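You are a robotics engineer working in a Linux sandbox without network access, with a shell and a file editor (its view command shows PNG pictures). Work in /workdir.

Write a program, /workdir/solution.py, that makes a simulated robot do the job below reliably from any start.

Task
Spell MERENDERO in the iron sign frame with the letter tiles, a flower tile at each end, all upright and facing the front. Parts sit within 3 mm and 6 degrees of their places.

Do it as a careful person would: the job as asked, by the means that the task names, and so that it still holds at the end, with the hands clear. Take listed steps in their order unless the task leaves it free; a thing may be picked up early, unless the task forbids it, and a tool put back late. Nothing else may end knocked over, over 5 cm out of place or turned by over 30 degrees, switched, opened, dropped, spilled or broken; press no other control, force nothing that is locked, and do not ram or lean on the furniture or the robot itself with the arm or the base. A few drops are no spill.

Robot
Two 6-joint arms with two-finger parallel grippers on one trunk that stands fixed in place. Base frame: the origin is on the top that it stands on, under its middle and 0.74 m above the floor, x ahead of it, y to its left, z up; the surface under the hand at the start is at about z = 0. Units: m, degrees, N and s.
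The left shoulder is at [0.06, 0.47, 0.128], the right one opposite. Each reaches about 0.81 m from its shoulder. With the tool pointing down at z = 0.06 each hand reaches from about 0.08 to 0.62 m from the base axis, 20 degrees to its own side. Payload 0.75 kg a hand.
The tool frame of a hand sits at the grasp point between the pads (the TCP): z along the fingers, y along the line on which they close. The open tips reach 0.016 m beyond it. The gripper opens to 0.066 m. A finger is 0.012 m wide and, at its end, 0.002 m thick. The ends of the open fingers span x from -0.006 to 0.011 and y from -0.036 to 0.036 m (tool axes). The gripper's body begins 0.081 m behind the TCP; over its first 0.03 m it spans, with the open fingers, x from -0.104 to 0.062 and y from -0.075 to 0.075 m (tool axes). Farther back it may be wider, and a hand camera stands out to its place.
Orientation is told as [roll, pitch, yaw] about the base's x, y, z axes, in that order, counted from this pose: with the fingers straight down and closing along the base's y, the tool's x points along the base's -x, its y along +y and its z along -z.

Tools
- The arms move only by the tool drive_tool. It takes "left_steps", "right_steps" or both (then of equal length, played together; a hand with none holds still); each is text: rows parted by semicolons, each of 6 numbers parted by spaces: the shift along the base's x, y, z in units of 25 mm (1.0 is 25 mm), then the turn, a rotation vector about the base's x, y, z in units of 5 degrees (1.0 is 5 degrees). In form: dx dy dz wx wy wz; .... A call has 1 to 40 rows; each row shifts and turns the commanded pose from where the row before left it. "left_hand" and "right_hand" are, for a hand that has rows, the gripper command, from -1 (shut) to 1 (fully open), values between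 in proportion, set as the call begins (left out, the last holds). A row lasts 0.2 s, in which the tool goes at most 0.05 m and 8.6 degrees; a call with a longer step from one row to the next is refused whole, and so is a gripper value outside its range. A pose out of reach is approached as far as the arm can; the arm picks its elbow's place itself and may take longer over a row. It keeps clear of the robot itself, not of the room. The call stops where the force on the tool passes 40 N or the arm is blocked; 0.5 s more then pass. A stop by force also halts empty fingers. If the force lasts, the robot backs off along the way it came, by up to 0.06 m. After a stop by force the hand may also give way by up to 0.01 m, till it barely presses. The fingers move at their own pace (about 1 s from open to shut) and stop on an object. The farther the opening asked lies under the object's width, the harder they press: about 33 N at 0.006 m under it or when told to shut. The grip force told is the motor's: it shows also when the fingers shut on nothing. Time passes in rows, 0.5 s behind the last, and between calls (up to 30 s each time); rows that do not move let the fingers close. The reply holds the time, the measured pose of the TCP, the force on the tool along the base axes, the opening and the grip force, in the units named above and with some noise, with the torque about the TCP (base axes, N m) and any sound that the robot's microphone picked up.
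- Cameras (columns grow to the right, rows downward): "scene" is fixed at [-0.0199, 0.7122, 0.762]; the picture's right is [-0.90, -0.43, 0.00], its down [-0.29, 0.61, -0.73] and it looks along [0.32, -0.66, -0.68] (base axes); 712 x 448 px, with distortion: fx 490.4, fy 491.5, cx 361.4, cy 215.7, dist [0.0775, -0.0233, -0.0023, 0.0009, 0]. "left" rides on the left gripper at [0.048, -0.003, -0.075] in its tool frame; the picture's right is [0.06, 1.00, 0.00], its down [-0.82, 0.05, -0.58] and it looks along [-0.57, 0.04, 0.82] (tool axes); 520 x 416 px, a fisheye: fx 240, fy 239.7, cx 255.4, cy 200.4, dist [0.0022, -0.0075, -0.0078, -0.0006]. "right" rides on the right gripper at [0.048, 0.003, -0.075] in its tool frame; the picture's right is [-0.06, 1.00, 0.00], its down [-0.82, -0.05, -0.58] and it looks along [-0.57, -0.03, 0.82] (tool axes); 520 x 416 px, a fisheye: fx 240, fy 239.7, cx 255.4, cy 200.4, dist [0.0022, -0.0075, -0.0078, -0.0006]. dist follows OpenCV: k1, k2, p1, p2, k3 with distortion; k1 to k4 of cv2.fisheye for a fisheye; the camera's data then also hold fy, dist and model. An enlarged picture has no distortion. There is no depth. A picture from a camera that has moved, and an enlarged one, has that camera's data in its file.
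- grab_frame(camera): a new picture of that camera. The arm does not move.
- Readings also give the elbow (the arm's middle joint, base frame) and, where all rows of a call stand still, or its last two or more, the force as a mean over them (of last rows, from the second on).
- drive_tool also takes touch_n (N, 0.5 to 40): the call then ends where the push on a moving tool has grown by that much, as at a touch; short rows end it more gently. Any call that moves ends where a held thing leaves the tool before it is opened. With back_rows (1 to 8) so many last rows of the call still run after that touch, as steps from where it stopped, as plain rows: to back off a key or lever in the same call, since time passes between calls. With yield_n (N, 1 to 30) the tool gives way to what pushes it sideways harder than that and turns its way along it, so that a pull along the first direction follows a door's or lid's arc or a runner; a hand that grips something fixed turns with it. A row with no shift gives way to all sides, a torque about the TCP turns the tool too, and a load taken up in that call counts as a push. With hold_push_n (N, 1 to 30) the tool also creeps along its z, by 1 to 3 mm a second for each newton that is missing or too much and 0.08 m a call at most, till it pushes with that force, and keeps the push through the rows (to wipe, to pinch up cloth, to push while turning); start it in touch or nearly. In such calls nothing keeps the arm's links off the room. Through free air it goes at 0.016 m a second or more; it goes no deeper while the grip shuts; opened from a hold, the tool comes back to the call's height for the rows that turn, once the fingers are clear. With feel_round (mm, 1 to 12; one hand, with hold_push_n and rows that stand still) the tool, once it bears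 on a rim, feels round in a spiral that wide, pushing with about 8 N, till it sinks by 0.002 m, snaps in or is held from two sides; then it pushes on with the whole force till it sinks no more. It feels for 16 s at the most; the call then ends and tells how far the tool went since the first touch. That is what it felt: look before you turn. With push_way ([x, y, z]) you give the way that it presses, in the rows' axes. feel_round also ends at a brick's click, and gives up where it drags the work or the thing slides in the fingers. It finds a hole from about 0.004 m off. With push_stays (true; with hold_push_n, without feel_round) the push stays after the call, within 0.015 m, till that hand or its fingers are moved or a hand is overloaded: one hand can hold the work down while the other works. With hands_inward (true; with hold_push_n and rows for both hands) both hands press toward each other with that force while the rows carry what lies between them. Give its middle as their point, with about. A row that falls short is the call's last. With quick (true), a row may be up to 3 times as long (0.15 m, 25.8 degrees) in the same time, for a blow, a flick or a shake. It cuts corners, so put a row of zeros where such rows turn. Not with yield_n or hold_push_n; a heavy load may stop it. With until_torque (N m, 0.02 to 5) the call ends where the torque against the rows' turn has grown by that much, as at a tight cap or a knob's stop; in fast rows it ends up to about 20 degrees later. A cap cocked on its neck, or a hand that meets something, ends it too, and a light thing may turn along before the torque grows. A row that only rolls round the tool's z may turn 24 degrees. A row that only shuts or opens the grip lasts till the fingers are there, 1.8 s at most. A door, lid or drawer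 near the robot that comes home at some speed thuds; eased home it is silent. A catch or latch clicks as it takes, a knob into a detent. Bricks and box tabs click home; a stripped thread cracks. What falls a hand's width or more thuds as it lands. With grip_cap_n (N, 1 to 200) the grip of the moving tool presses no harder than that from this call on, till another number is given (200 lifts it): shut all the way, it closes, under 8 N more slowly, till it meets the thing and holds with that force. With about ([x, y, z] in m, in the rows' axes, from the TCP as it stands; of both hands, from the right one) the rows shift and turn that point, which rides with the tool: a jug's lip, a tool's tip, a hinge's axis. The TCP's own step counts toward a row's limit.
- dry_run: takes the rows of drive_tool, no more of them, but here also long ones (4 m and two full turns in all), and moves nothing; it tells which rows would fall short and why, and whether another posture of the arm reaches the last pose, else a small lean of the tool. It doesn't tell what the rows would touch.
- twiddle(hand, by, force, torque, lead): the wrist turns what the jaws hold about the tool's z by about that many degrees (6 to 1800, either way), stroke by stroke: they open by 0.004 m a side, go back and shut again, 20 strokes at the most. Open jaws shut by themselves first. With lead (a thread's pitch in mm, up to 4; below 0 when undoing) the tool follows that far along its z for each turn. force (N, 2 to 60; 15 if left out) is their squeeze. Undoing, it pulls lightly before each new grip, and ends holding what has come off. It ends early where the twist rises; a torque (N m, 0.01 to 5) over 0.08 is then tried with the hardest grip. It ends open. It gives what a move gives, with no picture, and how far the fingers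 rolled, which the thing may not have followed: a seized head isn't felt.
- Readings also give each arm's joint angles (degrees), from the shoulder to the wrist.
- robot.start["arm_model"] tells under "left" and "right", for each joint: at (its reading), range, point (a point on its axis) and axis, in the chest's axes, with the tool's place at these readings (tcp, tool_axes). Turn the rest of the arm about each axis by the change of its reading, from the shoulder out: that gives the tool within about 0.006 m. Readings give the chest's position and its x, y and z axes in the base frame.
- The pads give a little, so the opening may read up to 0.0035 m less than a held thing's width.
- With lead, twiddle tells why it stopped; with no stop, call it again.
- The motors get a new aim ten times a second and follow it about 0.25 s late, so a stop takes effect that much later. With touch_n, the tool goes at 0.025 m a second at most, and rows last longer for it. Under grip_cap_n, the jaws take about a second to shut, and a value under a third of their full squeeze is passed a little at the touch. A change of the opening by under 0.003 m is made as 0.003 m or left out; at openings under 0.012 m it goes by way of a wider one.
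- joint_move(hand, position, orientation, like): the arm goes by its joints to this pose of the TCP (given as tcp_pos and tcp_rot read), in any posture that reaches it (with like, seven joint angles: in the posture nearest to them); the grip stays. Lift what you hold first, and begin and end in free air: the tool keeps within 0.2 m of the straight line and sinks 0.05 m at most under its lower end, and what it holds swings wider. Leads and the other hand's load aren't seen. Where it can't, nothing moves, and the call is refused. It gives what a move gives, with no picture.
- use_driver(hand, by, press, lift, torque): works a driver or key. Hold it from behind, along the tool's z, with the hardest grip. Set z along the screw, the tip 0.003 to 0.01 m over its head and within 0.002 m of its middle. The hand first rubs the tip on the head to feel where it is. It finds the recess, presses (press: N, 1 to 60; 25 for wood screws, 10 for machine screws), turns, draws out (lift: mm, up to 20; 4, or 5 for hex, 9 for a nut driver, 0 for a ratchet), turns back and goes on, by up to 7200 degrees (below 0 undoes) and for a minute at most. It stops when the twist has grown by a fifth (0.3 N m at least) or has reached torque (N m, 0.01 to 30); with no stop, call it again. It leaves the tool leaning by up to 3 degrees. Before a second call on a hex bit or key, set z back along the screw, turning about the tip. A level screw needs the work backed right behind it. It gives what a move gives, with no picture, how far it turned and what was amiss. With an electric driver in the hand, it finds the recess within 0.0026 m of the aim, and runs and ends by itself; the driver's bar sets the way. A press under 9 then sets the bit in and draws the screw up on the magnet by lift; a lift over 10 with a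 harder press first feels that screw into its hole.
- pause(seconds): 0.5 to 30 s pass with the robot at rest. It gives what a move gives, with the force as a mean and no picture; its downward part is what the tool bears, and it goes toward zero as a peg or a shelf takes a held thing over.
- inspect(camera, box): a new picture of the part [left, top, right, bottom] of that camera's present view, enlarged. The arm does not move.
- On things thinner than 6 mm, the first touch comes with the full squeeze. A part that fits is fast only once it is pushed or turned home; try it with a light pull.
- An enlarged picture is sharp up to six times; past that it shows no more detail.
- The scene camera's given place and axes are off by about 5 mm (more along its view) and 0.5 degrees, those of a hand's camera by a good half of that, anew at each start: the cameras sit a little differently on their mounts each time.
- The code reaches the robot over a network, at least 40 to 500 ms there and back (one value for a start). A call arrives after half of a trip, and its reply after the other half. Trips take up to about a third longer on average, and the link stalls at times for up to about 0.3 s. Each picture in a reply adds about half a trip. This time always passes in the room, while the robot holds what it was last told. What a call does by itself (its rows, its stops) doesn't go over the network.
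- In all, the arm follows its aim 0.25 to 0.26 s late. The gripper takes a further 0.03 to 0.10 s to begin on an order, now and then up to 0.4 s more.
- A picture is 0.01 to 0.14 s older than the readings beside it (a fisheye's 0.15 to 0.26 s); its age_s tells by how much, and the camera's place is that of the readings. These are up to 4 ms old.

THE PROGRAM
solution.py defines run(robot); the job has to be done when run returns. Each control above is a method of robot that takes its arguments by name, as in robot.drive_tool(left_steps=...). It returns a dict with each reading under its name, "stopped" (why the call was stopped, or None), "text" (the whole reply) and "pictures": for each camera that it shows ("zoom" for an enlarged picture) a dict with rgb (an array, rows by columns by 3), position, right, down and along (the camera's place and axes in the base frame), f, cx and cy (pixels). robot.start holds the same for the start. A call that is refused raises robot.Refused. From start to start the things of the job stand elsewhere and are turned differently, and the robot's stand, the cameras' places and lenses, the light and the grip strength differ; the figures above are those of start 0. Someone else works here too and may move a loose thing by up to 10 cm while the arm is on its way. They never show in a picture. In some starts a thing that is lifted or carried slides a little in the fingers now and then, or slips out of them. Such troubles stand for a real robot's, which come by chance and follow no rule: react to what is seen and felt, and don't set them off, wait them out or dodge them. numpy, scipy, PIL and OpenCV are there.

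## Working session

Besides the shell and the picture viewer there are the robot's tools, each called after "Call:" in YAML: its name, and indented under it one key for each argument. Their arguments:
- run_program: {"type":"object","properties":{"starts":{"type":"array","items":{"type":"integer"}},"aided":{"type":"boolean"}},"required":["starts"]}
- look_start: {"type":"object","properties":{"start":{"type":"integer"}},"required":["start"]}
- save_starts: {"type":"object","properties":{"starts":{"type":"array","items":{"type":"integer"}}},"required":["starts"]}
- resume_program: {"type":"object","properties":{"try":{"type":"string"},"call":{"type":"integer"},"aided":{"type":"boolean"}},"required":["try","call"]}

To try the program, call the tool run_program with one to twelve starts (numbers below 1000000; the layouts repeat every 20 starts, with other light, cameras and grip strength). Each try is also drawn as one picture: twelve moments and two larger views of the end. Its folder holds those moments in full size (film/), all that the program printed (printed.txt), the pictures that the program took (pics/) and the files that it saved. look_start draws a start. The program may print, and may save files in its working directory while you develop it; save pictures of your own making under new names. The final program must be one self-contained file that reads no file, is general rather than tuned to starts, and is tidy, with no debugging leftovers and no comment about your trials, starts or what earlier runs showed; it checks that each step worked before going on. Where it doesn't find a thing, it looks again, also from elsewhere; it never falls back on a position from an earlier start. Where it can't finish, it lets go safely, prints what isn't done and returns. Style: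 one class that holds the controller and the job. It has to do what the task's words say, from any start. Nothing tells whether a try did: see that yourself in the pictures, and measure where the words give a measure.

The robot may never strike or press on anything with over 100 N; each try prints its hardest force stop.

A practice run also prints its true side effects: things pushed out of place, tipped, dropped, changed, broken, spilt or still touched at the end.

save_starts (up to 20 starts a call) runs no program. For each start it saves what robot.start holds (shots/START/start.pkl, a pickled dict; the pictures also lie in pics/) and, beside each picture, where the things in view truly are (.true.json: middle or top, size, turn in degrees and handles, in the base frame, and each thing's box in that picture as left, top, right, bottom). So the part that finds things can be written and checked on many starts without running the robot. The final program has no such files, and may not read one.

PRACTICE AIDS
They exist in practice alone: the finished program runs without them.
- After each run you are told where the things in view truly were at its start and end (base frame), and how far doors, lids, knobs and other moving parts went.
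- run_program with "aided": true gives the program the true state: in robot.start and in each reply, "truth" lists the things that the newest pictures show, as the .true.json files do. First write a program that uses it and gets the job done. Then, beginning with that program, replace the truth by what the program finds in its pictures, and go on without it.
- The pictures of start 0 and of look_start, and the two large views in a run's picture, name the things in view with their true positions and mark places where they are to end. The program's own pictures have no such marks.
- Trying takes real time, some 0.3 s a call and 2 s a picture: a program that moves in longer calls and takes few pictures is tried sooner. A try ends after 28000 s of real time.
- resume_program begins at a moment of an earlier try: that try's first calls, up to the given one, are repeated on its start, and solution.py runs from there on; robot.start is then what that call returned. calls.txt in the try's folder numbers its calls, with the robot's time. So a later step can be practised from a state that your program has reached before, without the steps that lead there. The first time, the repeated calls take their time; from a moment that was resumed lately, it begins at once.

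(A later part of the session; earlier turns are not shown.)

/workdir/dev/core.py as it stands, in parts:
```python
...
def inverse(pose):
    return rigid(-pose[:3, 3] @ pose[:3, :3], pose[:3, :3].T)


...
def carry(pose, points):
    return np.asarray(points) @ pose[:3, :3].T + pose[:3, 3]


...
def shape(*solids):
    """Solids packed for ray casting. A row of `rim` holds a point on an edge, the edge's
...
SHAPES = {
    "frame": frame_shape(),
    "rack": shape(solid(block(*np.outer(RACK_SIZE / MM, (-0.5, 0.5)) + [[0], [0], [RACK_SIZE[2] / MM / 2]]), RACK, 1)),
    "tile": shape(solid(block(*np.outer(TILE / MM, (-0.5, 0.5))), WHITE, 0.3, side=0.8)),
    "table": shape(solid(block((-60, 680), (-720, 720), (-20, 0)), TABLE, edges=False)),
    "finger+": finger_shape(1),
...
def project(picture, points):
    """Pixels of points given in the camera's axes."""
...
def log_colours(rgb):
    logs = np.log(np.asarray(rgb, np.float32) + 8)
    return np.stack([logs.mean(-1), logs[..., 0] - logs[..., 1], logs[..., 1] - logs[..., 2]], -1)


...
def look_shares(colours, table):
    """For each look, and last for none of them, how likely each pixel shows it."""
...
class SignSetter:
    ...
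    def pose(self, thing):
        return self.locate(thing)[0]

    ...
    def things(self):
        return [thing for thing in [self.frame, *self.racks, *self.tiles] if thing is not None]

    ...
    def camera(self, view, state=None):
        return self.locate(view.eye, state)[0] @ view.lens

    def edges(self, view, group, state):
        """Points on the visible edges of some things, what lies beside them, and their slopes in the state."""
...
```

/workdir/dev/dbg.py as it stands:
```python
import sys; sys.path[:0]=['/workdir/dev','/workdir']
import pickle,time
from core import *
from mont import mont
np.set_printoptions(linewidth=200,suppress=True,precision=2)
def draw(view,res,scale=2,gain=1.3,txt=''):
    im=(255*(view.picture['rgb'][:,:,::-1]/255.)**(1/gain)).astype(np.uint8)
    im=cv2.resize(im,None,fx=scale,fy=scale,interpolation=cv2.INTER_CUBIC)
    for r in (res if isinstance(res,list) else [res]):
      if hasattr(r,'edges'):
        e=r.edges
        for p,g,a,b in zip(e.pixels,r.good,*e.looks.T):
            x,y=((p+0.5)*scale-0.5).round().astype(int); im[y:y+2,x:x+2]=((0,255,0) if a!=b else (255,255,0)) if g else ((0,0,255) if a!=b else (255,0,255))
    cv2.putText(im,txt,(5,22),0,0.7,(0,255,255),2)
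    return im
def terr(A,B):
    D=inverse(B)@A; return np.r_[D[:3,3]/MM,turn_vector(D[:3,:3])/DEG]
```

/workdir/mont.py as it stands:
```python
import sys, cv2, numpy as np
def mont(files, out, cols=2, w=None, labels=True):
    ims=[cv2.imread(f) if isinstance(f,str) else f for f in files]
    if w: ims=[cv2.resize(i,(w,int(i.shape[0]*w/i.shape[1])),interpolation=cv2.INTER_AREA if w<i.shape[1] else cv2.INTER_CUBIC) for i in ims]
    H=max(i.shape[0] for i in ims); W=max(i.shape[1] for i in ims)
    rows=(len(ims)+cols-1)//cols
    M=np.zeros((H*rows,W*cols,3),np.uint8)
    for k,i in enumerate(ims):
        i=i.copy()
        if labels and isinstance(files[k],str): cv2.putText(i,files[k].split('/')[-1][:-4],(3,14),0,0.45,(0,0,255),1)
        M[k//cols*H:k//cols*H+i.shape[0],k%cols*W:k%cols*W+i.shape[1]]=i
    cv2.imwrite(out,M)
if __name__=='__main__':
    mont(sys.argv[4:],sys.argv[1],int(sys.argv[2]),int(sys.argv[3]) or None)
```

Call:
run_program:
  starts: [0,1,2,3,4,5]
  aided: true

```text
start 0: the program ran to its end; ended at 516 s after 301 calls; force stops 0; side effects: none; picture: runs/011_start0/film.png
truly, at the start (base frame, m): iron sign frame middle [0.257, 0.035, 0.036], turned 81.0 degrees; flower tile middle [0.36, 0.375, 0.042], turned -90.0 degrees; letter tile middle [0.26, -0.263, 0.042], turned -90.0 degrees; letter tile middle [0.26, 0.323, 0.042], turned -90.0 degrees; letter tile middle [0.36, 0.427, 0.042], turned -90.0 degrees; letter tile middle [0.36, -0.315, 0.042], turned -90.0 degrees; letter tile middle [0.26, 0.427, 0.042], turned -90.0 degrees; letter tile middle [0.26, -0.367, 0.042], turned -90.0 degrees; letter tile middle [0.26, -0.315, 0.042], turned -90.0 degrees; letter tile middle [0.36, -0.263, 0.042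], turned -90.0 degrees; letter tile middle [0.26, 0.375, 0.042], turned -90.0 degrees; flower tile middle [0.36, 0.323, 0.042], turned -90.0 degrees
truly, at the end (base frame, m): iron sign frame middle [0.257, 0.035, 0.036], turned 81.0 degrees; flower tile middle [0.289, 0.233, 0.066], turned 81.0 degrees; letter tile middle [0.232, -0.123, 0.066], turned 81.0 degrees; letter tile middle [0.27, 0.114, 0.066], turned 81.0 degrees; letter tile middle [0.276, 0.154, 0.066], turned 81.0 degrees; letter tile middle [0.251, -0.005, 0.066], turned 81.0 degrees; letter tile middle [0.257, 0.035, 0.066], turned 81.0 degrees; letter tile middle [0.264, 0.074, 0.066], turned 81.0 degrees; letter tile middle [0.238, -0.084, 0.066], turned 81.0 degrees; letter tile middle [0.244, -0.044, 0.066], turned 81.0 degrees; letter tile middle [0.282, 0.193, 0.066], turned 81.0 degrees; flower tile middle [0.225, -0.163, 0.066], turned 81.0 degrees

start 1: the program ran to its end; ended at 107 s after 55 calls; force stops 0; side effects: sign tile is still touched; sign tile does not stay where it was left; picture: runs/011_start1/film.png
truly, at the start (base frame, m): iron sign frame middle [0.418, 0.033, 0.036], turned -158.0 degrees; flower tile middle [0.24, -0.275, 0.042], turned 90.0 degrees; letter tile middle [0.34, 0.363, 0.042], turned 90.0 degrees; letter tile middle [0.34, -0.223, 0.042], turned 90.0 degrees; letter tile middle [0.24, -0.327, 0.042], turned 90.0 degrees; letter tile middle [0.24, 0.415, 0.042], turned 90.0 degrees; letter tile middle [0.34, -0.327, 0.042], turned 90.0 degrees; letter tile middle [0.34, 0.467, 0.042], turned 90.0 degrees; letter tile middle [0.34, 0.415, 0.042], turned 90.0 degrees; letter tile middle [0.24, 0.363, 0.042], turned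 90.0 degrees; letter tile middle [0.34, -0.275, 0.042], turned 90.0 degrees; flower tile middle [0.24, -0.223, 0.042], turned 90.0 degrees
truly, at the end (base frame, m): iron sign frame middle [0.418, 0.033, 0.036], turned -158.0 degrees; flower tile middle [0.24, -0.275, 0.042], turned 90.0 degrees; letter tile middle [0.34, 0.363, 0.042], turned 90.0 degrees; letter tile middle [0.34, -0.223, 0.042], turned 90.0 degrees; letter tile middle [0.24, -0.327, 0.042], turned 90.0 degrees; letter tile middle [0.24, 0.415, 0.042], turned 90.0 degrees; letter tile middle [0.34, -0.327, 0.042], turned 90.0 degrees; letter tile middle [0.34, 0.467, 0.042], turned 90.0 degrees; letter tile middle [0.34, 0.415, 0.042], turned 90.0 degrees; letter tile middle [0.24, 0.363, 0.042], turned 90.0 degrees; letter tile middle [0.34, -0.275, 0.042], turned 90.0 degrees; flower tile middle [0.608, 0.109, 0.159], turned -158.0 degrees
Setback('the frame or the held tile is not where it was')

start 2: the program ran to its end; ended at 289 s after 169 calls; force stops 0; side effects: sign tile is still touched; picture: runs/011_start2/film.png
truly, at the start (base frame, m): iron sign frame middle [0.188, 0.015, 0.036], turned -103.0 degrees; flower tile middle [0.31, 0.375, 0.042], turned -90.0 degrees; letter tile middle [0.21, -0.263, 0.042], turned -90.0 degrees; letter tile middle [0.21, 0.323, 0.042], turned -90.0 degrees; letter tile middle [0.31, 0.427, 0.042], turned -90.0 degrees; letter tile middle [0.31, -0.315, 0.042], turned -90.0 degrees; letter tile middle [0.21, 0.427, 0.042], turned -90.0 degrees; letter tile middle [0.21, -0.367, 0.042], turned -90.0 degrees; letter tile middle [0.21, -0.315, 0.042], turned -90.0 degrees; letter tile middle [0.31, -0.263, 0.042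], turned -90.0 degrees; letter tile middle [0.21, 0.375, 0.042], turned -90.0 degrees; flower tile middle [0.31, 0.323, 0.042], turned -90.0 degrees
truly, at the end (base frame, m): iron sign frame middle [0.188, 0.015, 0.036], turned -103.0 degrees; flower tile middle [0.142, -0.18, 0.066], turned -103.0 degrees; letter tile middle [0.21, 0.323, 0.042], turned -90.0 degrees; letter tile middle [0.31, 0.427, 0.042], turned -90.0 degrees; letter tile middle [0.31, -0.315, 0.042], turned -90.0 degrees; letter tile middle [0.186, 0.013, 0.103], turned -103.0 degrees; letter tile middle [0.21, -0.367, 0.042], turned -90.0 degrees; letter tile middle [0.197, 0.054, 0.066], turned -103.0 degrees; letter tile middle [0.31, -0.263, 0.042], turned -90.0 degrees; letter tile middle [0.152, -0.141, 0.066], turned -103.0 degrees; flower tile middle [0.31, 0.323, 0.042], turned -90.0 degrees
Setback('a tile does not enter its slot')

start 3: the program ran to its end; ended at 553 s after 373 calls; force stops 0; side effects: none; picture: runs/011_start3/film.png
truly, at the start (base frame, m): iron sign frame middle [0.282, 0.118, 0.036], turned -4.0 degrees; flower tile middle [0.36, 0.375, 0.042], turned -90.0 degrees; letter tile middle [0.26, -0.263, 0.042], turned -90.0 degrees; letter tile middle [0.26, 0.323, 0.042], turned -90.0 degrees; letter tile middle [0.36, 0.427, 0.042], turned -90.0 degrees; letter tile middle [0.36, -0.315, 0.042], turned -90.0 degrees; letter tile middle [0.26, 0.427, 0.042], turned -90.0 degrees; letter tile middle [0.26, -0.367, 0.042], turned -90.0 degrees; letter tile middle [0.26, -0.315, 0.042], turned -90.0 degrees; letter tile middle [0.36, -0.263, 0.042], turned -90.0 degrees; letter tile middle [0.26, 0.375, 0.042], turned -90.0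 degrees; flower tile middle [0.36, 0.323, 0.042], turned -90.0 degrees
truly, at the end (base frame, m): iron sign frame middle [0.282, 0.118, 0.036], turned -4.0 degrees; flower tile middle [0.481, 0.103, 0.066], turned -4.0 degrees; letter tile middle [0.122, 0.13, 0.066], turned -4.0 degrees; letter tile middle [0.162, 0.127, 0.066], turned -4.0 degrees; letter tile middle [0.401, 0.109, 0.066], turned -4.0 degrees; letter tile middle [0.242, 0.121, 0.066], turned -4.0 degrees; letter tile middle [0.282, 0.118, 0.066], turned -5.0 degrees; letter tile middle [0.322, 0.115, 0.066], turned -4.0 degrees; letter tile middle [0.362, 0.112, 0.066], turned -4.0 degrees; letter tile middle [0.202, 0.124, 0.066], turned -4.0 degrees; letter tile middle [0.441, 0.106, 0.066], turned -4.0 degrees; flower tile middle [0.082, 0.134, 0.066], turned -4.0 degrees

start 4: the program ran to its end; ended at 644 s after 398 calls; force stops 0; side effects: none; picture: runs/011_start4/film.png
truly, at the start (base frame, m): iron sign frame middle [0.302, -0.116, 0.036], turned 36.0 degrees; flower tile middle [0.36, 0.275, 0.042], turned -90.0 degrees; letter tile middle [0.26, -0.363, 0.042], turned -90.0 degrees; letter tile middle [0.26, 0.223, 0.042], turned -90.0 degrees; letter tile middle [0.36, 0.327, 0.042], turned -90.0 degrees; letter tile middle [0.36, -0.415, 0.042], turned -90.0 degrees; letter tile middle [0.26, 0.327, 0.042], turned -90.0 degrees; letter tile middle [0.26, -0.467, 0.042], turned -90.0 degrees; letter tile middle [0.26, -0.415, 0.042], turned -90.0 degrees; letter tile middle [0.36, -0.363, 0.042], turned -90.0 degrees; letter tile middle [0.26, 0.275, 0.042], turned -90.0 degrees; flower tile middle [0.36, 0.223, 0.042], turned -90.0 degrees
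truly, at the end (base frame, m): iron sign frame middle [0.302, -0.116, 0.036], turned 36.0 degrees; flower tile middle [0.139, -0.232, 0.066], turned 36.0 degrees; letter tile middle [0.171, -0.209, 0.066], turned 36.0 degrees; letter tile middle [0.269, -0.139, 0.066], turned 35.0 degrees; letter tile middle [0.399, -0.046, 0.066], turned 36.0 degrees; letter tile middle [0.367, -0.069, 0.066], turned 36.0 degrees; letter tile middle [0.302, -0.116, 0.066], turned 36.0 degrees; letter tile middle [0.334, -0.093, 0.066], turned 37.0 degrees; letter tile middle [0.204, -0.186, 0.066], turned 36.0 degrees; letter tile middle [0.237, -0.162, 0.066], turned 36.0 degrees; letter tile middle [0.432, -0.023, 0.066], turned 36.0 degrees; flower tile middle [0.464, 0.001, 0.066], turned 36.0 degrees

start 5: the program ran to its end; ended at 458 s after 300 calls; force stops 0; side effects: none; picture: runs/011_start5/film.png
truly, at the start (base frame, m): iron sign frame middle [0.239, -0.027, 0.036], turned 58.0 degrees; flower tile middle [0.31, 0.325, 0.042], turned -90.0 degrees; letter tile middle [0.21, -0.313, 0.042], turned -90.0 degrees; letter tile middle [0.21, 0.273, 0.042], turned -90.0 degrees; letter tile middle [0.31, 0.377, 0.042], turned -90.0 degrees; letter tile middle [0.31, -0.365, 0.042], turned -90.0 degrees; letter tile middle [0.21, 0.377, 0.042], turned -90.0 degrees; letter tile middle [0.21, -0.417, 0.042], turned -90.0 degrees; letter tile middle [0.21, -0.365, 0.042], turned -90.0 degrees; letter tile middle [0.31, -0.313, 0.042], turned -90.0 degrees; letter tile middle [0.21, 0.325, 0.042], turned -90.0 degrees; flower tile middle [0.31, 0.273, 0.042], turned -90.0 degrees
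truly, at the end (base frame, m): iron sign frame middle [0.239, -0.027, 0.036], turned 58.0 degrees; flower tile middle [0.132, -0.196, 0.066], turned 58.0 degrees; letter tile middle [0.153, -0.162, 0.066], turned 58.0 degrees; letter tile middle [0.282, 0.041, 0.066], turned 57.0 degrees; letter tile middle [0.304, 0.074, 0.066], turned 58.0 degrees; letter tile middle [0.217, -0.061, 0.066], turned 58.0 degrees; letter tile middle [0.239, -0.027, 0.066], turned 58.0 degrees; letter tile middle [0.26, 0.007, 0.066], turned 58.0 degrees; letter tile middle [0.175, -0.128, 0.066], turned 58.0 degrees; letter tile middle [0.196, -0.095, 0.066], turned 58.0 degrees; letter tile middle [0.325, 0.108, 0.066], turned 58.0 degrees; flower tile middle [0.346, 0.142, 0.066], turned 58.0 degrees
```

```bash
cd /workdir; for d in runs/01[1-6]*; do echo == $d; grep -c MOVE $d/notes.txt; grep -c in2 $d/notes.txt;  tail -n 12 $d/notes.txt | cut -c1-150 | grep -v '^ *[~^]*$' | tail -n 7; done
```

```text
== runs/011_start0
11
7
plan 0.2s
c278 MOVE * 10 left [33] True 
c293 load (True, True) True False 0.0069 true-est(frame axes) [ 1.15  5.17 -1.27] tilt 1
c293 hover [-0.37 -0.76 51.39] 
c294 in [-0.48 -0.24 33.85] 
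c295 seat [-0.63 -0.02  0.76] 
c299 seated True true-est(frame axes) [0.64 5.55 0.24] tilt 0
== runs/011_start1
2
0
  File "/workdir/dev/core.py", line 1408, in run
    self.set_tiles()
  File "/workdir/dev/core.py", line 1402, in set_tiles
    self.insert(arm, goal.lift)
  File "/workdir/dev/core.py", line 1357, in insert
    raise Setback("the frame or the held tile is not where it was")
core.Setback: the frame or the held tile is not where it was
== runs/011_start2
5
6
  File "/workdir/dev/core.py", line 1408, in run
    self.set_tiles()
  File "/workdir/dev/core.py", line 1402, in set_tiles
    self.insert(arm, goal.lift)
  File "/workdir/dev/core.py", line 1373, in insert
    raise Setback("a tile does not enter its slot")
core.Setback: a tile does not enter its slot
== runs/011_start3
16
0
plan 0.1s
c350 MOVE * 0 left [2] True 
c365 load (True, True) True True 0.0068 true-est(frame axes) [ 4.39 -0.36 -2.12] tilt 1
c365 hover [ 0.71  0.44 52.09] 
c366 in [-1.23 -0.68 34.28] 
c367 seat [-1.45 -0.17  1.18] 
c371 seated True true-est(frame axes) [3.49 0.03 0.09] tilt 0
== runs/011_start4
17
1
plan 0.3s
c374 MOVE * 0 right [2] True 
c390 load (True, False) True True 0.0067 true-est(frame axes) [-3.07  2.63 -1.3 ] tilt 1
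c390 hover [-0.88 -2.97 49.39] 
c391 in [-0.74 -0.67 33.88] 
c392 seat [-0.29  0.39  1.33] 
c396 seated True true-est(frame axes) [-2.65  3.51  0.12] tilt 0
== runs/011_start5
12
3
plan 0.3s
c276 MOVE * 0 right [2] True 
c292 load (True, False) True True 0.0066 true-est(frame axes) [-2.17  6.68 -1.06] tilt 1
c292 hover [-1.86 -2.23 50.34] 
c293 in [ 0.2   0.23 33.6 ] 
c294 seat [-0.1   0.75  2.26] 
c298 seated True true-est(frame axes) [-2.83  6.38  0.31] tilt 0
```

```bash
cd /workdir; for s in 2 0; do echo == $s; grep -v '^plan' runs/011_start$s/notes.txt | cut -c1-110 | head -75; done; echo == 1; head -12 runs/011_start1/notes.txt; ls runs/011_start1/ov*; ls runs/011_start2/ov* | tail -1
```

```text
== 2
c13 margin 48.00000000000003 
c32 MOVE M 1 right [36] True 
c47 load (True, True) None None 0.0067 true-est(frame axes) [-1.18 -1.02 -1.46] tilt 2
c47 hover [-1.03 -2.07 46.51] 
c48 in [ 0.45 -0.75 33.05] 
c49 seat [-0.36 -0.75  0.47] 
c53 seated True true-est(frame axes) [-2.28 -0.95 -0.21] tilt 0
c53 MOVE * 10 left [5] True 
c69 load (True, True) True True 0.0067 true-est(frame axes) [ 0.86 -0.19 -1.57] tilt 2
c69 hover [ 1.17 -0.47 47.68] 
c70 in [ 0.11 -0.6  34.83] 
c71 seat [ 2.54  1.07 24.39] 
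c75 seated True true-est(frame axes) [-0.17 -0.73  0.08] tilt 0
c75 MOVE O 9 left [4] True 
c90 load (True, True) True True 0.0067 true-est(frame axes) [-0.2  -0.54 -0.14] tilt 3
c90 hover [ 0.29  0.17 48.17] 
c91 in [ 0.59 -0.39 34.  ] 
c92 seat [ 0.67  0.25 12.6 ] 
c96 seated True true-est(frame axes) [-0.25 -0.48  0.05] tilt 0
c96 MOVE E 4 right [33] True 
c112 load (True, True) None None 0.0067 true-est(frame axes) [-0.33 -0.19 -0.33] tilt 1
c112 hover [ 0.04 -0.59 46.28] 
c113 in [-0.07 -0.8  31.39] 
c114 seat [-0.77 -1.56  0.96] 
c118 seated True true-est(frame axes) [-1.9  -0.44 -0.06] tilt 0
c118 MOVE N 5 left [2] True 
c134 load (True, True) True True 0.0067 true-est(frame axes) [ 1.6  -0.78 -3.43] tilt 3
c134 hover [-0.27 -0.8  51.39] 
c135 in [ 0.91 -0.65 40.39] 
c136 in2 [ 2.4   0.09 39.98] 
c140 load (True, True) True True 0.0067 true-est(frame axes) [ 1.6  -0.26 -2.91] tilt 7
c140 hover [-3.42 -1.03 49.85] 
c141 again [-1.77 -1.6  49.75] 
c142 in [ 0.92 -0.64 40.5 ] 
c143 in2 [ 2.04 -0.06 39.88] 
c147 load (True, True) True True 0.0067 true-est(frame axes) [ 1.84 -0.09 -4.06] tilt 8
c147 hover [-2.06 -1.77 50.99] 
c148 in [ 1.64 -0.78 40.79] 
c149 in2 [ 2.67 -0.11 40.69] 
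c153 load (True, True) True True 0.0067 true-est(frame axes) [ 0.33 -0.12 -3.57] tilt 10
c153 hover [-0.56 -2.85 44.51] 
c154 in [ 1.83 -0.77 41.26] 
c155 in2 [ 5.57 -1.28 39.59] 
c159 load (True, True) True True 0.0067 true-est(frame axes) [-2.33 -0.19 -3.22] tilt 14
c159 hover [ 5.68 -4.63 53.19] 
c160 again [ 5.16 -5.04 52.21] 
c161 in [ 5.13 -4.12 39.99] 
c162 in2 [ 5.94 -3.08 39.31] 
c166 load (True, True) True True 0.0067 true-est(frame axes) [-1.   -0.59 -2.73] tilt 15
c166 hover [ 2.17 -4.74 46.69] 
c167 again [ 1.85 -3.62 52.31] 
c168 in [ 3.74 -1.95 40.41] 
c169 in2 [ 4.95 -1.84 39.68] 
Traceback (most recent call last):
  File "solution.py", line 5, in run
    try: S.run()
         ~~~~~^^
  File "/workdir/dev/core.py", line 1408, in run
    self.set_tiles()
    ~~~~~~~~~~~~~~^^
  File "/workdir/dev/core.py", line 1402, in set_tiles
    self.insert(arm, goal.lift)
    ~~~~~~~~~~~^^^^^^^^^^^^^^^^
  File "/workdir/dev/core.py", line 1373, in insert
    raise Setback("a tile does not enter its slot")
core.Setback: a tile does not enter its slot
== 0
c13 margin 43.5 
c38 MOVE * 0 left [36] True 
c54 load (True, True) True True 0.0069 true-est(frame axes) [ 0.59  0.2  -2.71] tilt 1
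c54 hover [ 0.98 -1.19 49.04] 
c55 in [-1.28 -2.18 41.37] 
c56 in2 [-1.05 -1.34 40.74] 
c60 load (True, True) True True 0.0069 true-est(frame axes) [ 0.95  0.   -2.73] tilt 1
c60 hover [ 2.66 -0.05 49.13] 
c61 in [-1.65 -2.01 42.08] 
c62 in2 [-2.2  -1.08 40.98] 
c66 load (True, True) True True 0.0069 true-est(frame axes) [ 1.13  0.05 -1.37] tilt 1
c66 hover [ 1.57 -1.61 48.77] 
c67 in [-1.36 -0.23 39.35] 
c68 in2 [-0.29  0.2  29.08] 
c69 seat [-0.79  0.62  4.23] 
c73 seated True true-est(frame axes) [0.66 0.4  0.35] tilt 0
c73 MOVE D 6 right [3] True 
c90 load (True, True) True True 0.0069 true-est(frame axes) [ 1.36  3.12 -0.22] tilt 1
c90 hover [-0.1  -2.87 52.44] 
c91 in [ 1.43 -1.02 39.26] 
c92 in2 [ 2.22 -1.13 39.07] 
c96 load (True, True) True True 0.0069 true-est(frame axes) [ 0.92  3.12 -0.45] tilt 0
c96 hover [-0.28 -1.67 46.64] 
c97 in [ 0.89  0.08 31.81] 
c98 seat [0.87 0.46 0.76] 
c102 seated True true-est(frame axes) [ 0.53  2.05 -0.01] tilt 0
c102 MOVE E 4 right [2] True 
c117 load (True, True) True True 0.0069 true-est(frame axes) [ 0.86  1.82 -0.29] tilt 1
c117 hover [-0.28 -1.93 49.51] 
c118 in [ 1.12 -0.06 32.66] 
c119 seat [1.32 0.38 1.09] 
c123 seated True true-est(frame axes) [1.01 1.25 0.2 ] tilt 0
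c123 MOVE N 5 left [33] True 
c139 load (True, True) None True 0.0069 true-est(frame axes) [-0.37  1.66 -0.54] tilt 1
c139 hover [ 1.37 -1.19 50.73] 
c140 in [-0.11 -0.6  38.06] 
c141 in2 [-0.15 -0.56 29.44] 
c142 seat [ 0.51 -0.12  0.72] 
c146 seated True true-est(frame axes) [0.44 2.36 0.25] tilt 0
c146 MOVE R 3 right [2] True 
c162 load (True, True) True True 0.0069 true-est(frame axes) [ 2.1   1.61 -0.81] tilt 1
c162 hover [ 0.83 -2.01 51.01] 
c163 in [ 0.9  -0.42 34.09] 
c164 seat [ 0.66 -0.14  0.86] 
c168 seated True true-est(frame axes) [1.94 1.7  0.2 ] tilt 0
c168 MOVE E 2 right [2] True 
c183 load (True, True) True True 0.0069 true-est(frame axes) [ 1.34  0.98 -1.2 ] tilt 1
c183 hover [ 0.9  -2.6  51.41] 
c184 in [ 0.57 -0.17 33.16] 
c185 seat [ 0.52 -0.12  0.93] 
c189 seated True true-est(frame axes) [1.77 0.87 0.18] tilt 0
c189 MOVE E 7 left [33] True 
c205 load (True, True) None True 0.0069 true-est(frame axes) [ 0.81  3.34 -1.  ] tilt 1
c205 hover [-0.7  -3.64 50.14] 
c206 in [-1.49 -1.21 38.54] 
c207 in2 [-1.51 -0.79 28.94] 
c208 seat [-1.04 -0.26  0.75] 
c212 seated True true-est(frame axes) [0.06 3.01 0.2 ] tilt 0
c212 MOVE M 1 right [2] True 
c228 load (True, True) True True 0.0069 true-est(frame axes) [ 0.37  0.36 -0.12] tilt 1
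c228 hover [ 1.01 -1.08 48.3 ] 
c229 in [ 0.9   0.23 34.41] 
c230 seat [1.83 0.3  0.48] 
c234 seated True true-est(frame axes) [1.39 0.22 0.18] tilt 0
c234 MOVE R 8 left [33] True 
c250 load (True, True) None True 0.0069 true-est(frame axes) [ 0.5   3.86 -0.94] tilt 1
c250 hover [-0.05 -0.97 52.05] 
c251 in [-1.22 -0.9  38.24] 
c252 in2 [-1.02 -0.66 30.56] 
c253 seat [-0.6   0.17  1.53] 
c257 seated True true-est(frame axes) [0.73 3.94 0.2 ] tilt 0
c257 MOVE O 9 left [33] True 
c272 load (True, True) None False 0.0069 true-est(frame axes) [ 1.24  4.67 -1.3 ] tilt 1
c272 hover [-0.08 -0.51 50.41] 
c273 in [-0.67 -0.64 33.15] 
== 1
c13 margin 101.99999999999997 
plan 4.3s
c23 MOVE * 0 right [2] False 
c37 load (True, False) True True 0.0068 true-est(frame axes) [ 6.76  0.13 -0.63] tilt 1
c39 down [0.39 0.64 1.01] [-0.08 -0.18  0.24] 
c43 stood True true-est(frame axes) [ 5.42 -0.69  0.49] tilt 0
plan 3.8s
c43 MOVE * 0 left [53] True 
Traceback (most recent call last):
  File "solution.py", line 5, in run
    try: S.run()
         ~~~~~^^
runs/011_start1/ov000.jpg
runs/011_start1/ov001.jpg
runs/011_start1/ov002.jpg
runs/011_start1/ov003.jpg
runs/011_start1/ov004.jpg
runs/011_start1/ov005.jpg
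runs/011_start1/ov006.jpg
runs/011_start1/ov007.jpg
runs/011_start1/ov008.jpg
runs/011_start1/ov009.jpg
runs/011_start1/ov010.jpg
runs/011_start1/ov011.jpg
runs/011_start1/ov012.jpg
runs/011_start1/ov013.jpg
runs/011_start1/ov014.jpg
runs/011_start1/ov015.jpg
runs/011_start1/ov016.jpg
runs/011_start1/ov017.jpg
runs/011_start2/ov051.jpg
```

```bash
cd /workdir; python3 mont.py pics/a.png 4 480 runs/011_start2/ov0{37,38,39,40,41,42,43,48}.jpg; python3 mont.py pics/b.png 3 600 runs/011_start1/ov0{15,16,17}.jpg
```

```text
(no output)
```

View /workdir/pics/a.png

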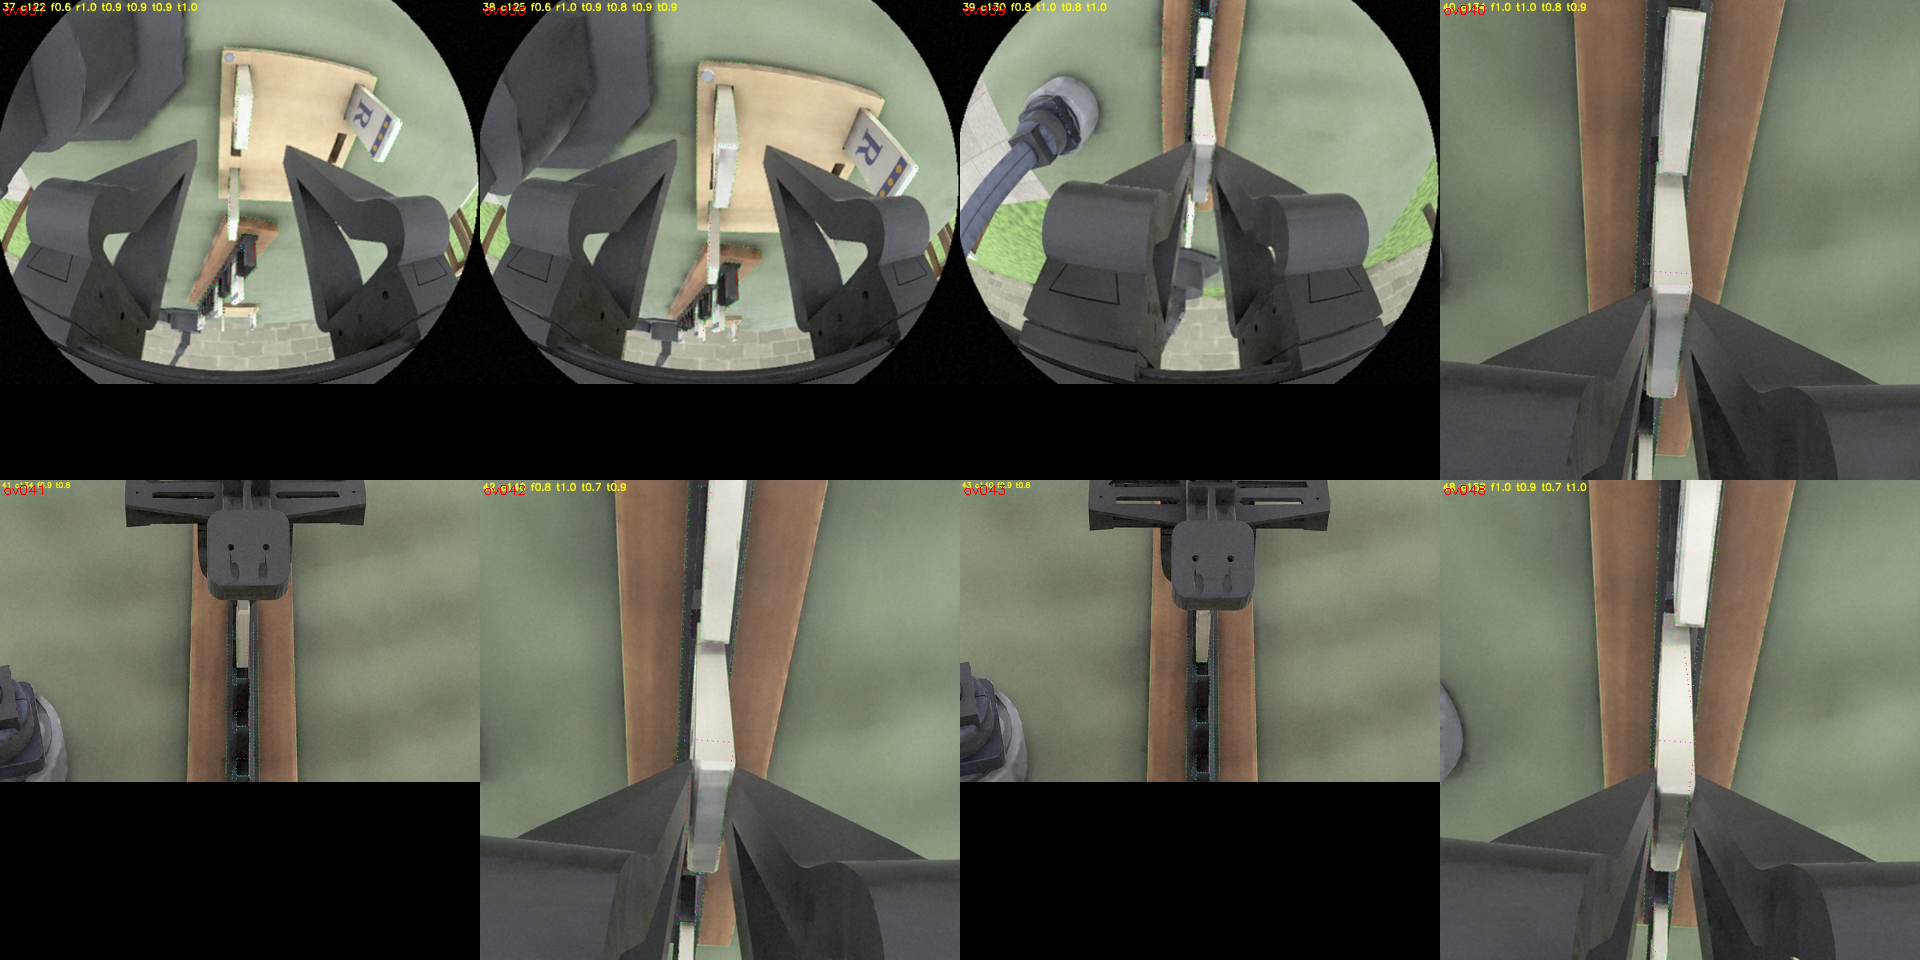

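View /workdir/pics/b.png

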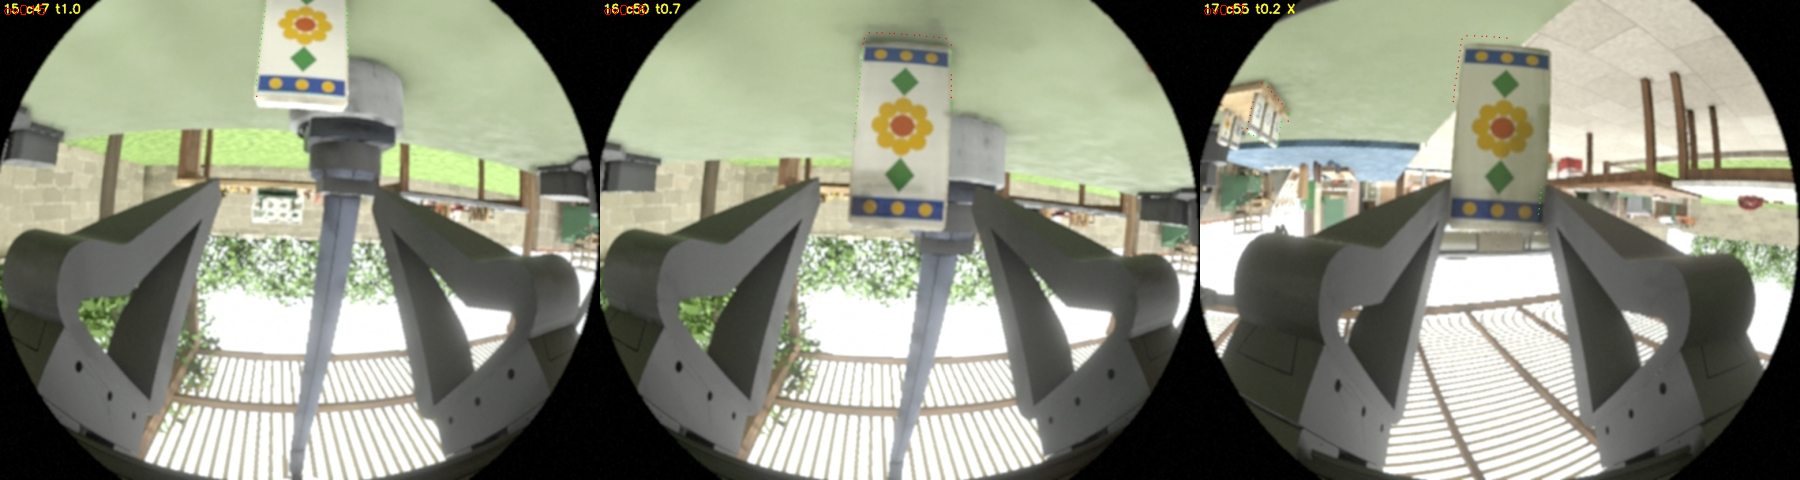

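```bash
cd /workdir/dev; cat > snap.py <<'E'
from dbg import *
import devrun, glob
def load(run,n,cls=SignSetter):
    d,picture,eye,lens,table,truth=pickle.load(open(glob.glob('/workdir/runs/%s'%run)[0]+'/snap%03d.pkl'%n,'rb'))
    S=cls.__new__(cls); vars(S).update(d)
    smooth=cv2.GaussianBlur(picture['rgb'].astype(np.float32),(0,0),.7); col=log_colours(smooth)
    V=Record(picture=picture,eye=eye,lens=lens,smooth=smooth,table=table,shares=look_shares(col,table))
    return S,V,truth
def held(S): return [a for a in S.arms if a.held]
E
cat > t17.py <<'E'
from snap import *
ims=[]
for run,n in (('011_start2',40),('010_start7',12),('011_start3',12),('011_start5',12),('011_start0',14),('011_start4',12)):
    while True:
        S,V,T=load(run,n)
        if held(S) and V.picture.get('model')!='fisheye' and V.eye is not S.scene_eye: break
        n+=1
    a=held(S)[0]; px=project(V.picture,carry(inverse(S.camera(V))@S.pose(a.held),SHAPES['tile'].corners[0]))
    c=px.mean(0).astype(int); print(run,n,V.picture['rgb'].shape,V.picture['f'],px.min(0),px.max(0))
    im=V.picture['rgb'][max(c[1]-190,0):,max(c[0]-45,0):][:330,:90,::-1]
    im=cv2.resize(im,None,fx=3,fy=3,interpolation=cv2.INTER_CUBIC); ims.append(cv2.copyMakeBorder(im,0,990-im.shape[0],0,275-im.shape[1],0))
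cv2.imwrite('../pics/a.png',np.hstack(ims))
E
python3 t17.py
```

```text
011_start2 40 (520, 520, 3) 428.1 [218.19 172.75] [272.65 431.53]
010_start7 16 (520, 520, 3) 361.6 [230.81 202.19] [272.93 452.78]
011_start3 16 (520, 520, 3) 363.1 [235.59 194.35] [278.3  444.57]
011_start5 16 (520, 520, 3) 404.5 [240.36 177.58] [287.37 429.16]
011_start0 18 (520, 520, 3) 280.1 [256.98 213.66] [290.13 438.98]
011_start4 18 (520, 520, 3) 436.0 [223.63 175.66] [272.48 437.11]
```

View /workdir/pics/a.png

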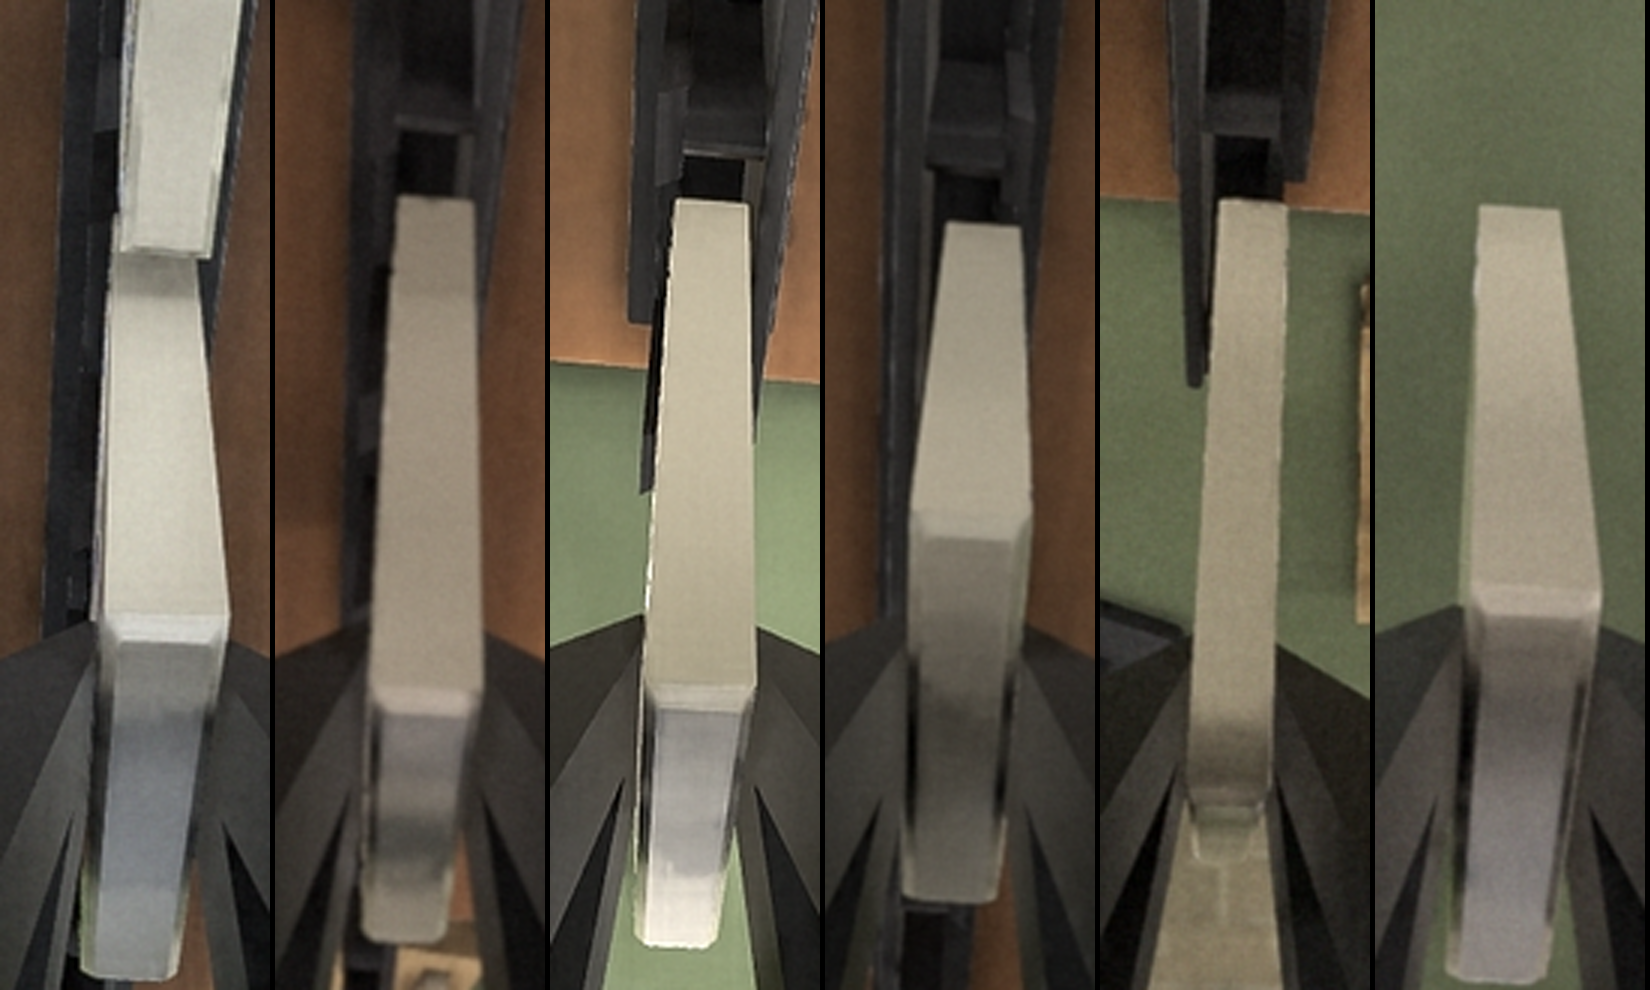

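```bash
cd /workdir/dev; cat > unseen.py <<'E'
from snap import *
import os
# lists observations after which something was judged missing (read from the next snapshot)
out=[]
for run in sys.argv[1:]:
  for d in sorted(glob.glob('/workdir/runs/'+run)):
    N=len(glob.glob(d+'/snap*.pkl')); bad=[]
    for n in range(N-1):
        v=pickle.load(open(d+'/snap%03d.pkl'%(n+1),'rb'))[0]
        th=[t for t in [v['frame'],*v['racks'],*v['tiles']] if t is not None]
        x=''.join(t.kind[0] if t.kind!='tile' else 'h' if t.parent is not None and t.parent.kind=='hand' else 't' for t in th if getattr(t,'seen',None) is False)
        if x and n>9: bad.append('%d:%s'%(n,x))
    print(os.path.basename(d),N,' '.join(bad))
E
python3 unseen.py '010*' '011*'
```

```text
010_start7 91 11:t 18:f 23:rt 30:f 41:r 42:f 52:f 53:rt 54:f 62:t 66:t 70:f 77:r 82:f 88:fr 89:r
011_start0 87 10:t 13:t 14:f 28:t 38:f 56:f 68:f 79:f 85:f
011_start1 18 12:f
011_start2 52 11:t 14:t 18:t 23:r 29:r
011_start3 109 10:t 17:f 35:f 41:t 65:f 91:tt
011_start4 117 11:t 12:t 14:tt 27:t 34:t 53:tt 74:r 114:f
011_start5 87 11:t 17:t 37:r 43:r 55:r 77:t 78:f 79:r 84:f
```

```bash
cd /workdir/dev; cat > redo.py <<'E'
from snap import *
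def redo(run,n,scale=2):
    S,V,T=load(run,n); g=S.things(); r=S.fit(V,g)
    txt='%s %d '%(run,n)+' '.join('%s%.1f'%(t.kind[0],f) for t,f,c in zip(g,r.found,r.counts) if c>=10)
    im=draw(V,r,txt=txt)
    if hasattr(r,'edges'):
        for p,ok in zip(r.edges.pixels,r.good): cv2.circle(im,tuple(((p+.5)*2-.5).round().astype(int)),2,(0,255,0) if ok else (0,0,255),-1)
    return im
if __name__=='__main__':
    fs=[]
    for k,a in enumerate(sys.argv[2:]):
        run,n=a.split(':'); cv2.imwrite('/tmp/r%d.png'%k,redo(run,int(n))); fs.append('/tmp/r%d.png'%k)
    import subprocess; c=int(sys.argv[1]); subprocess.run(['python3','/workdir/mont.py','/workdir/pics/a.png',str(c),str(1920//c)]+fs)
E
python3 redo.py 4 010_start7:18 010_start7:30 010_start7:52 010_start7:54 010_start7:88 011_start0:38 011_start0:85 011_start5:84 011_start3:91 011_start4:14 011_start5:37 011_start4:53
```

```text
(no output)
```

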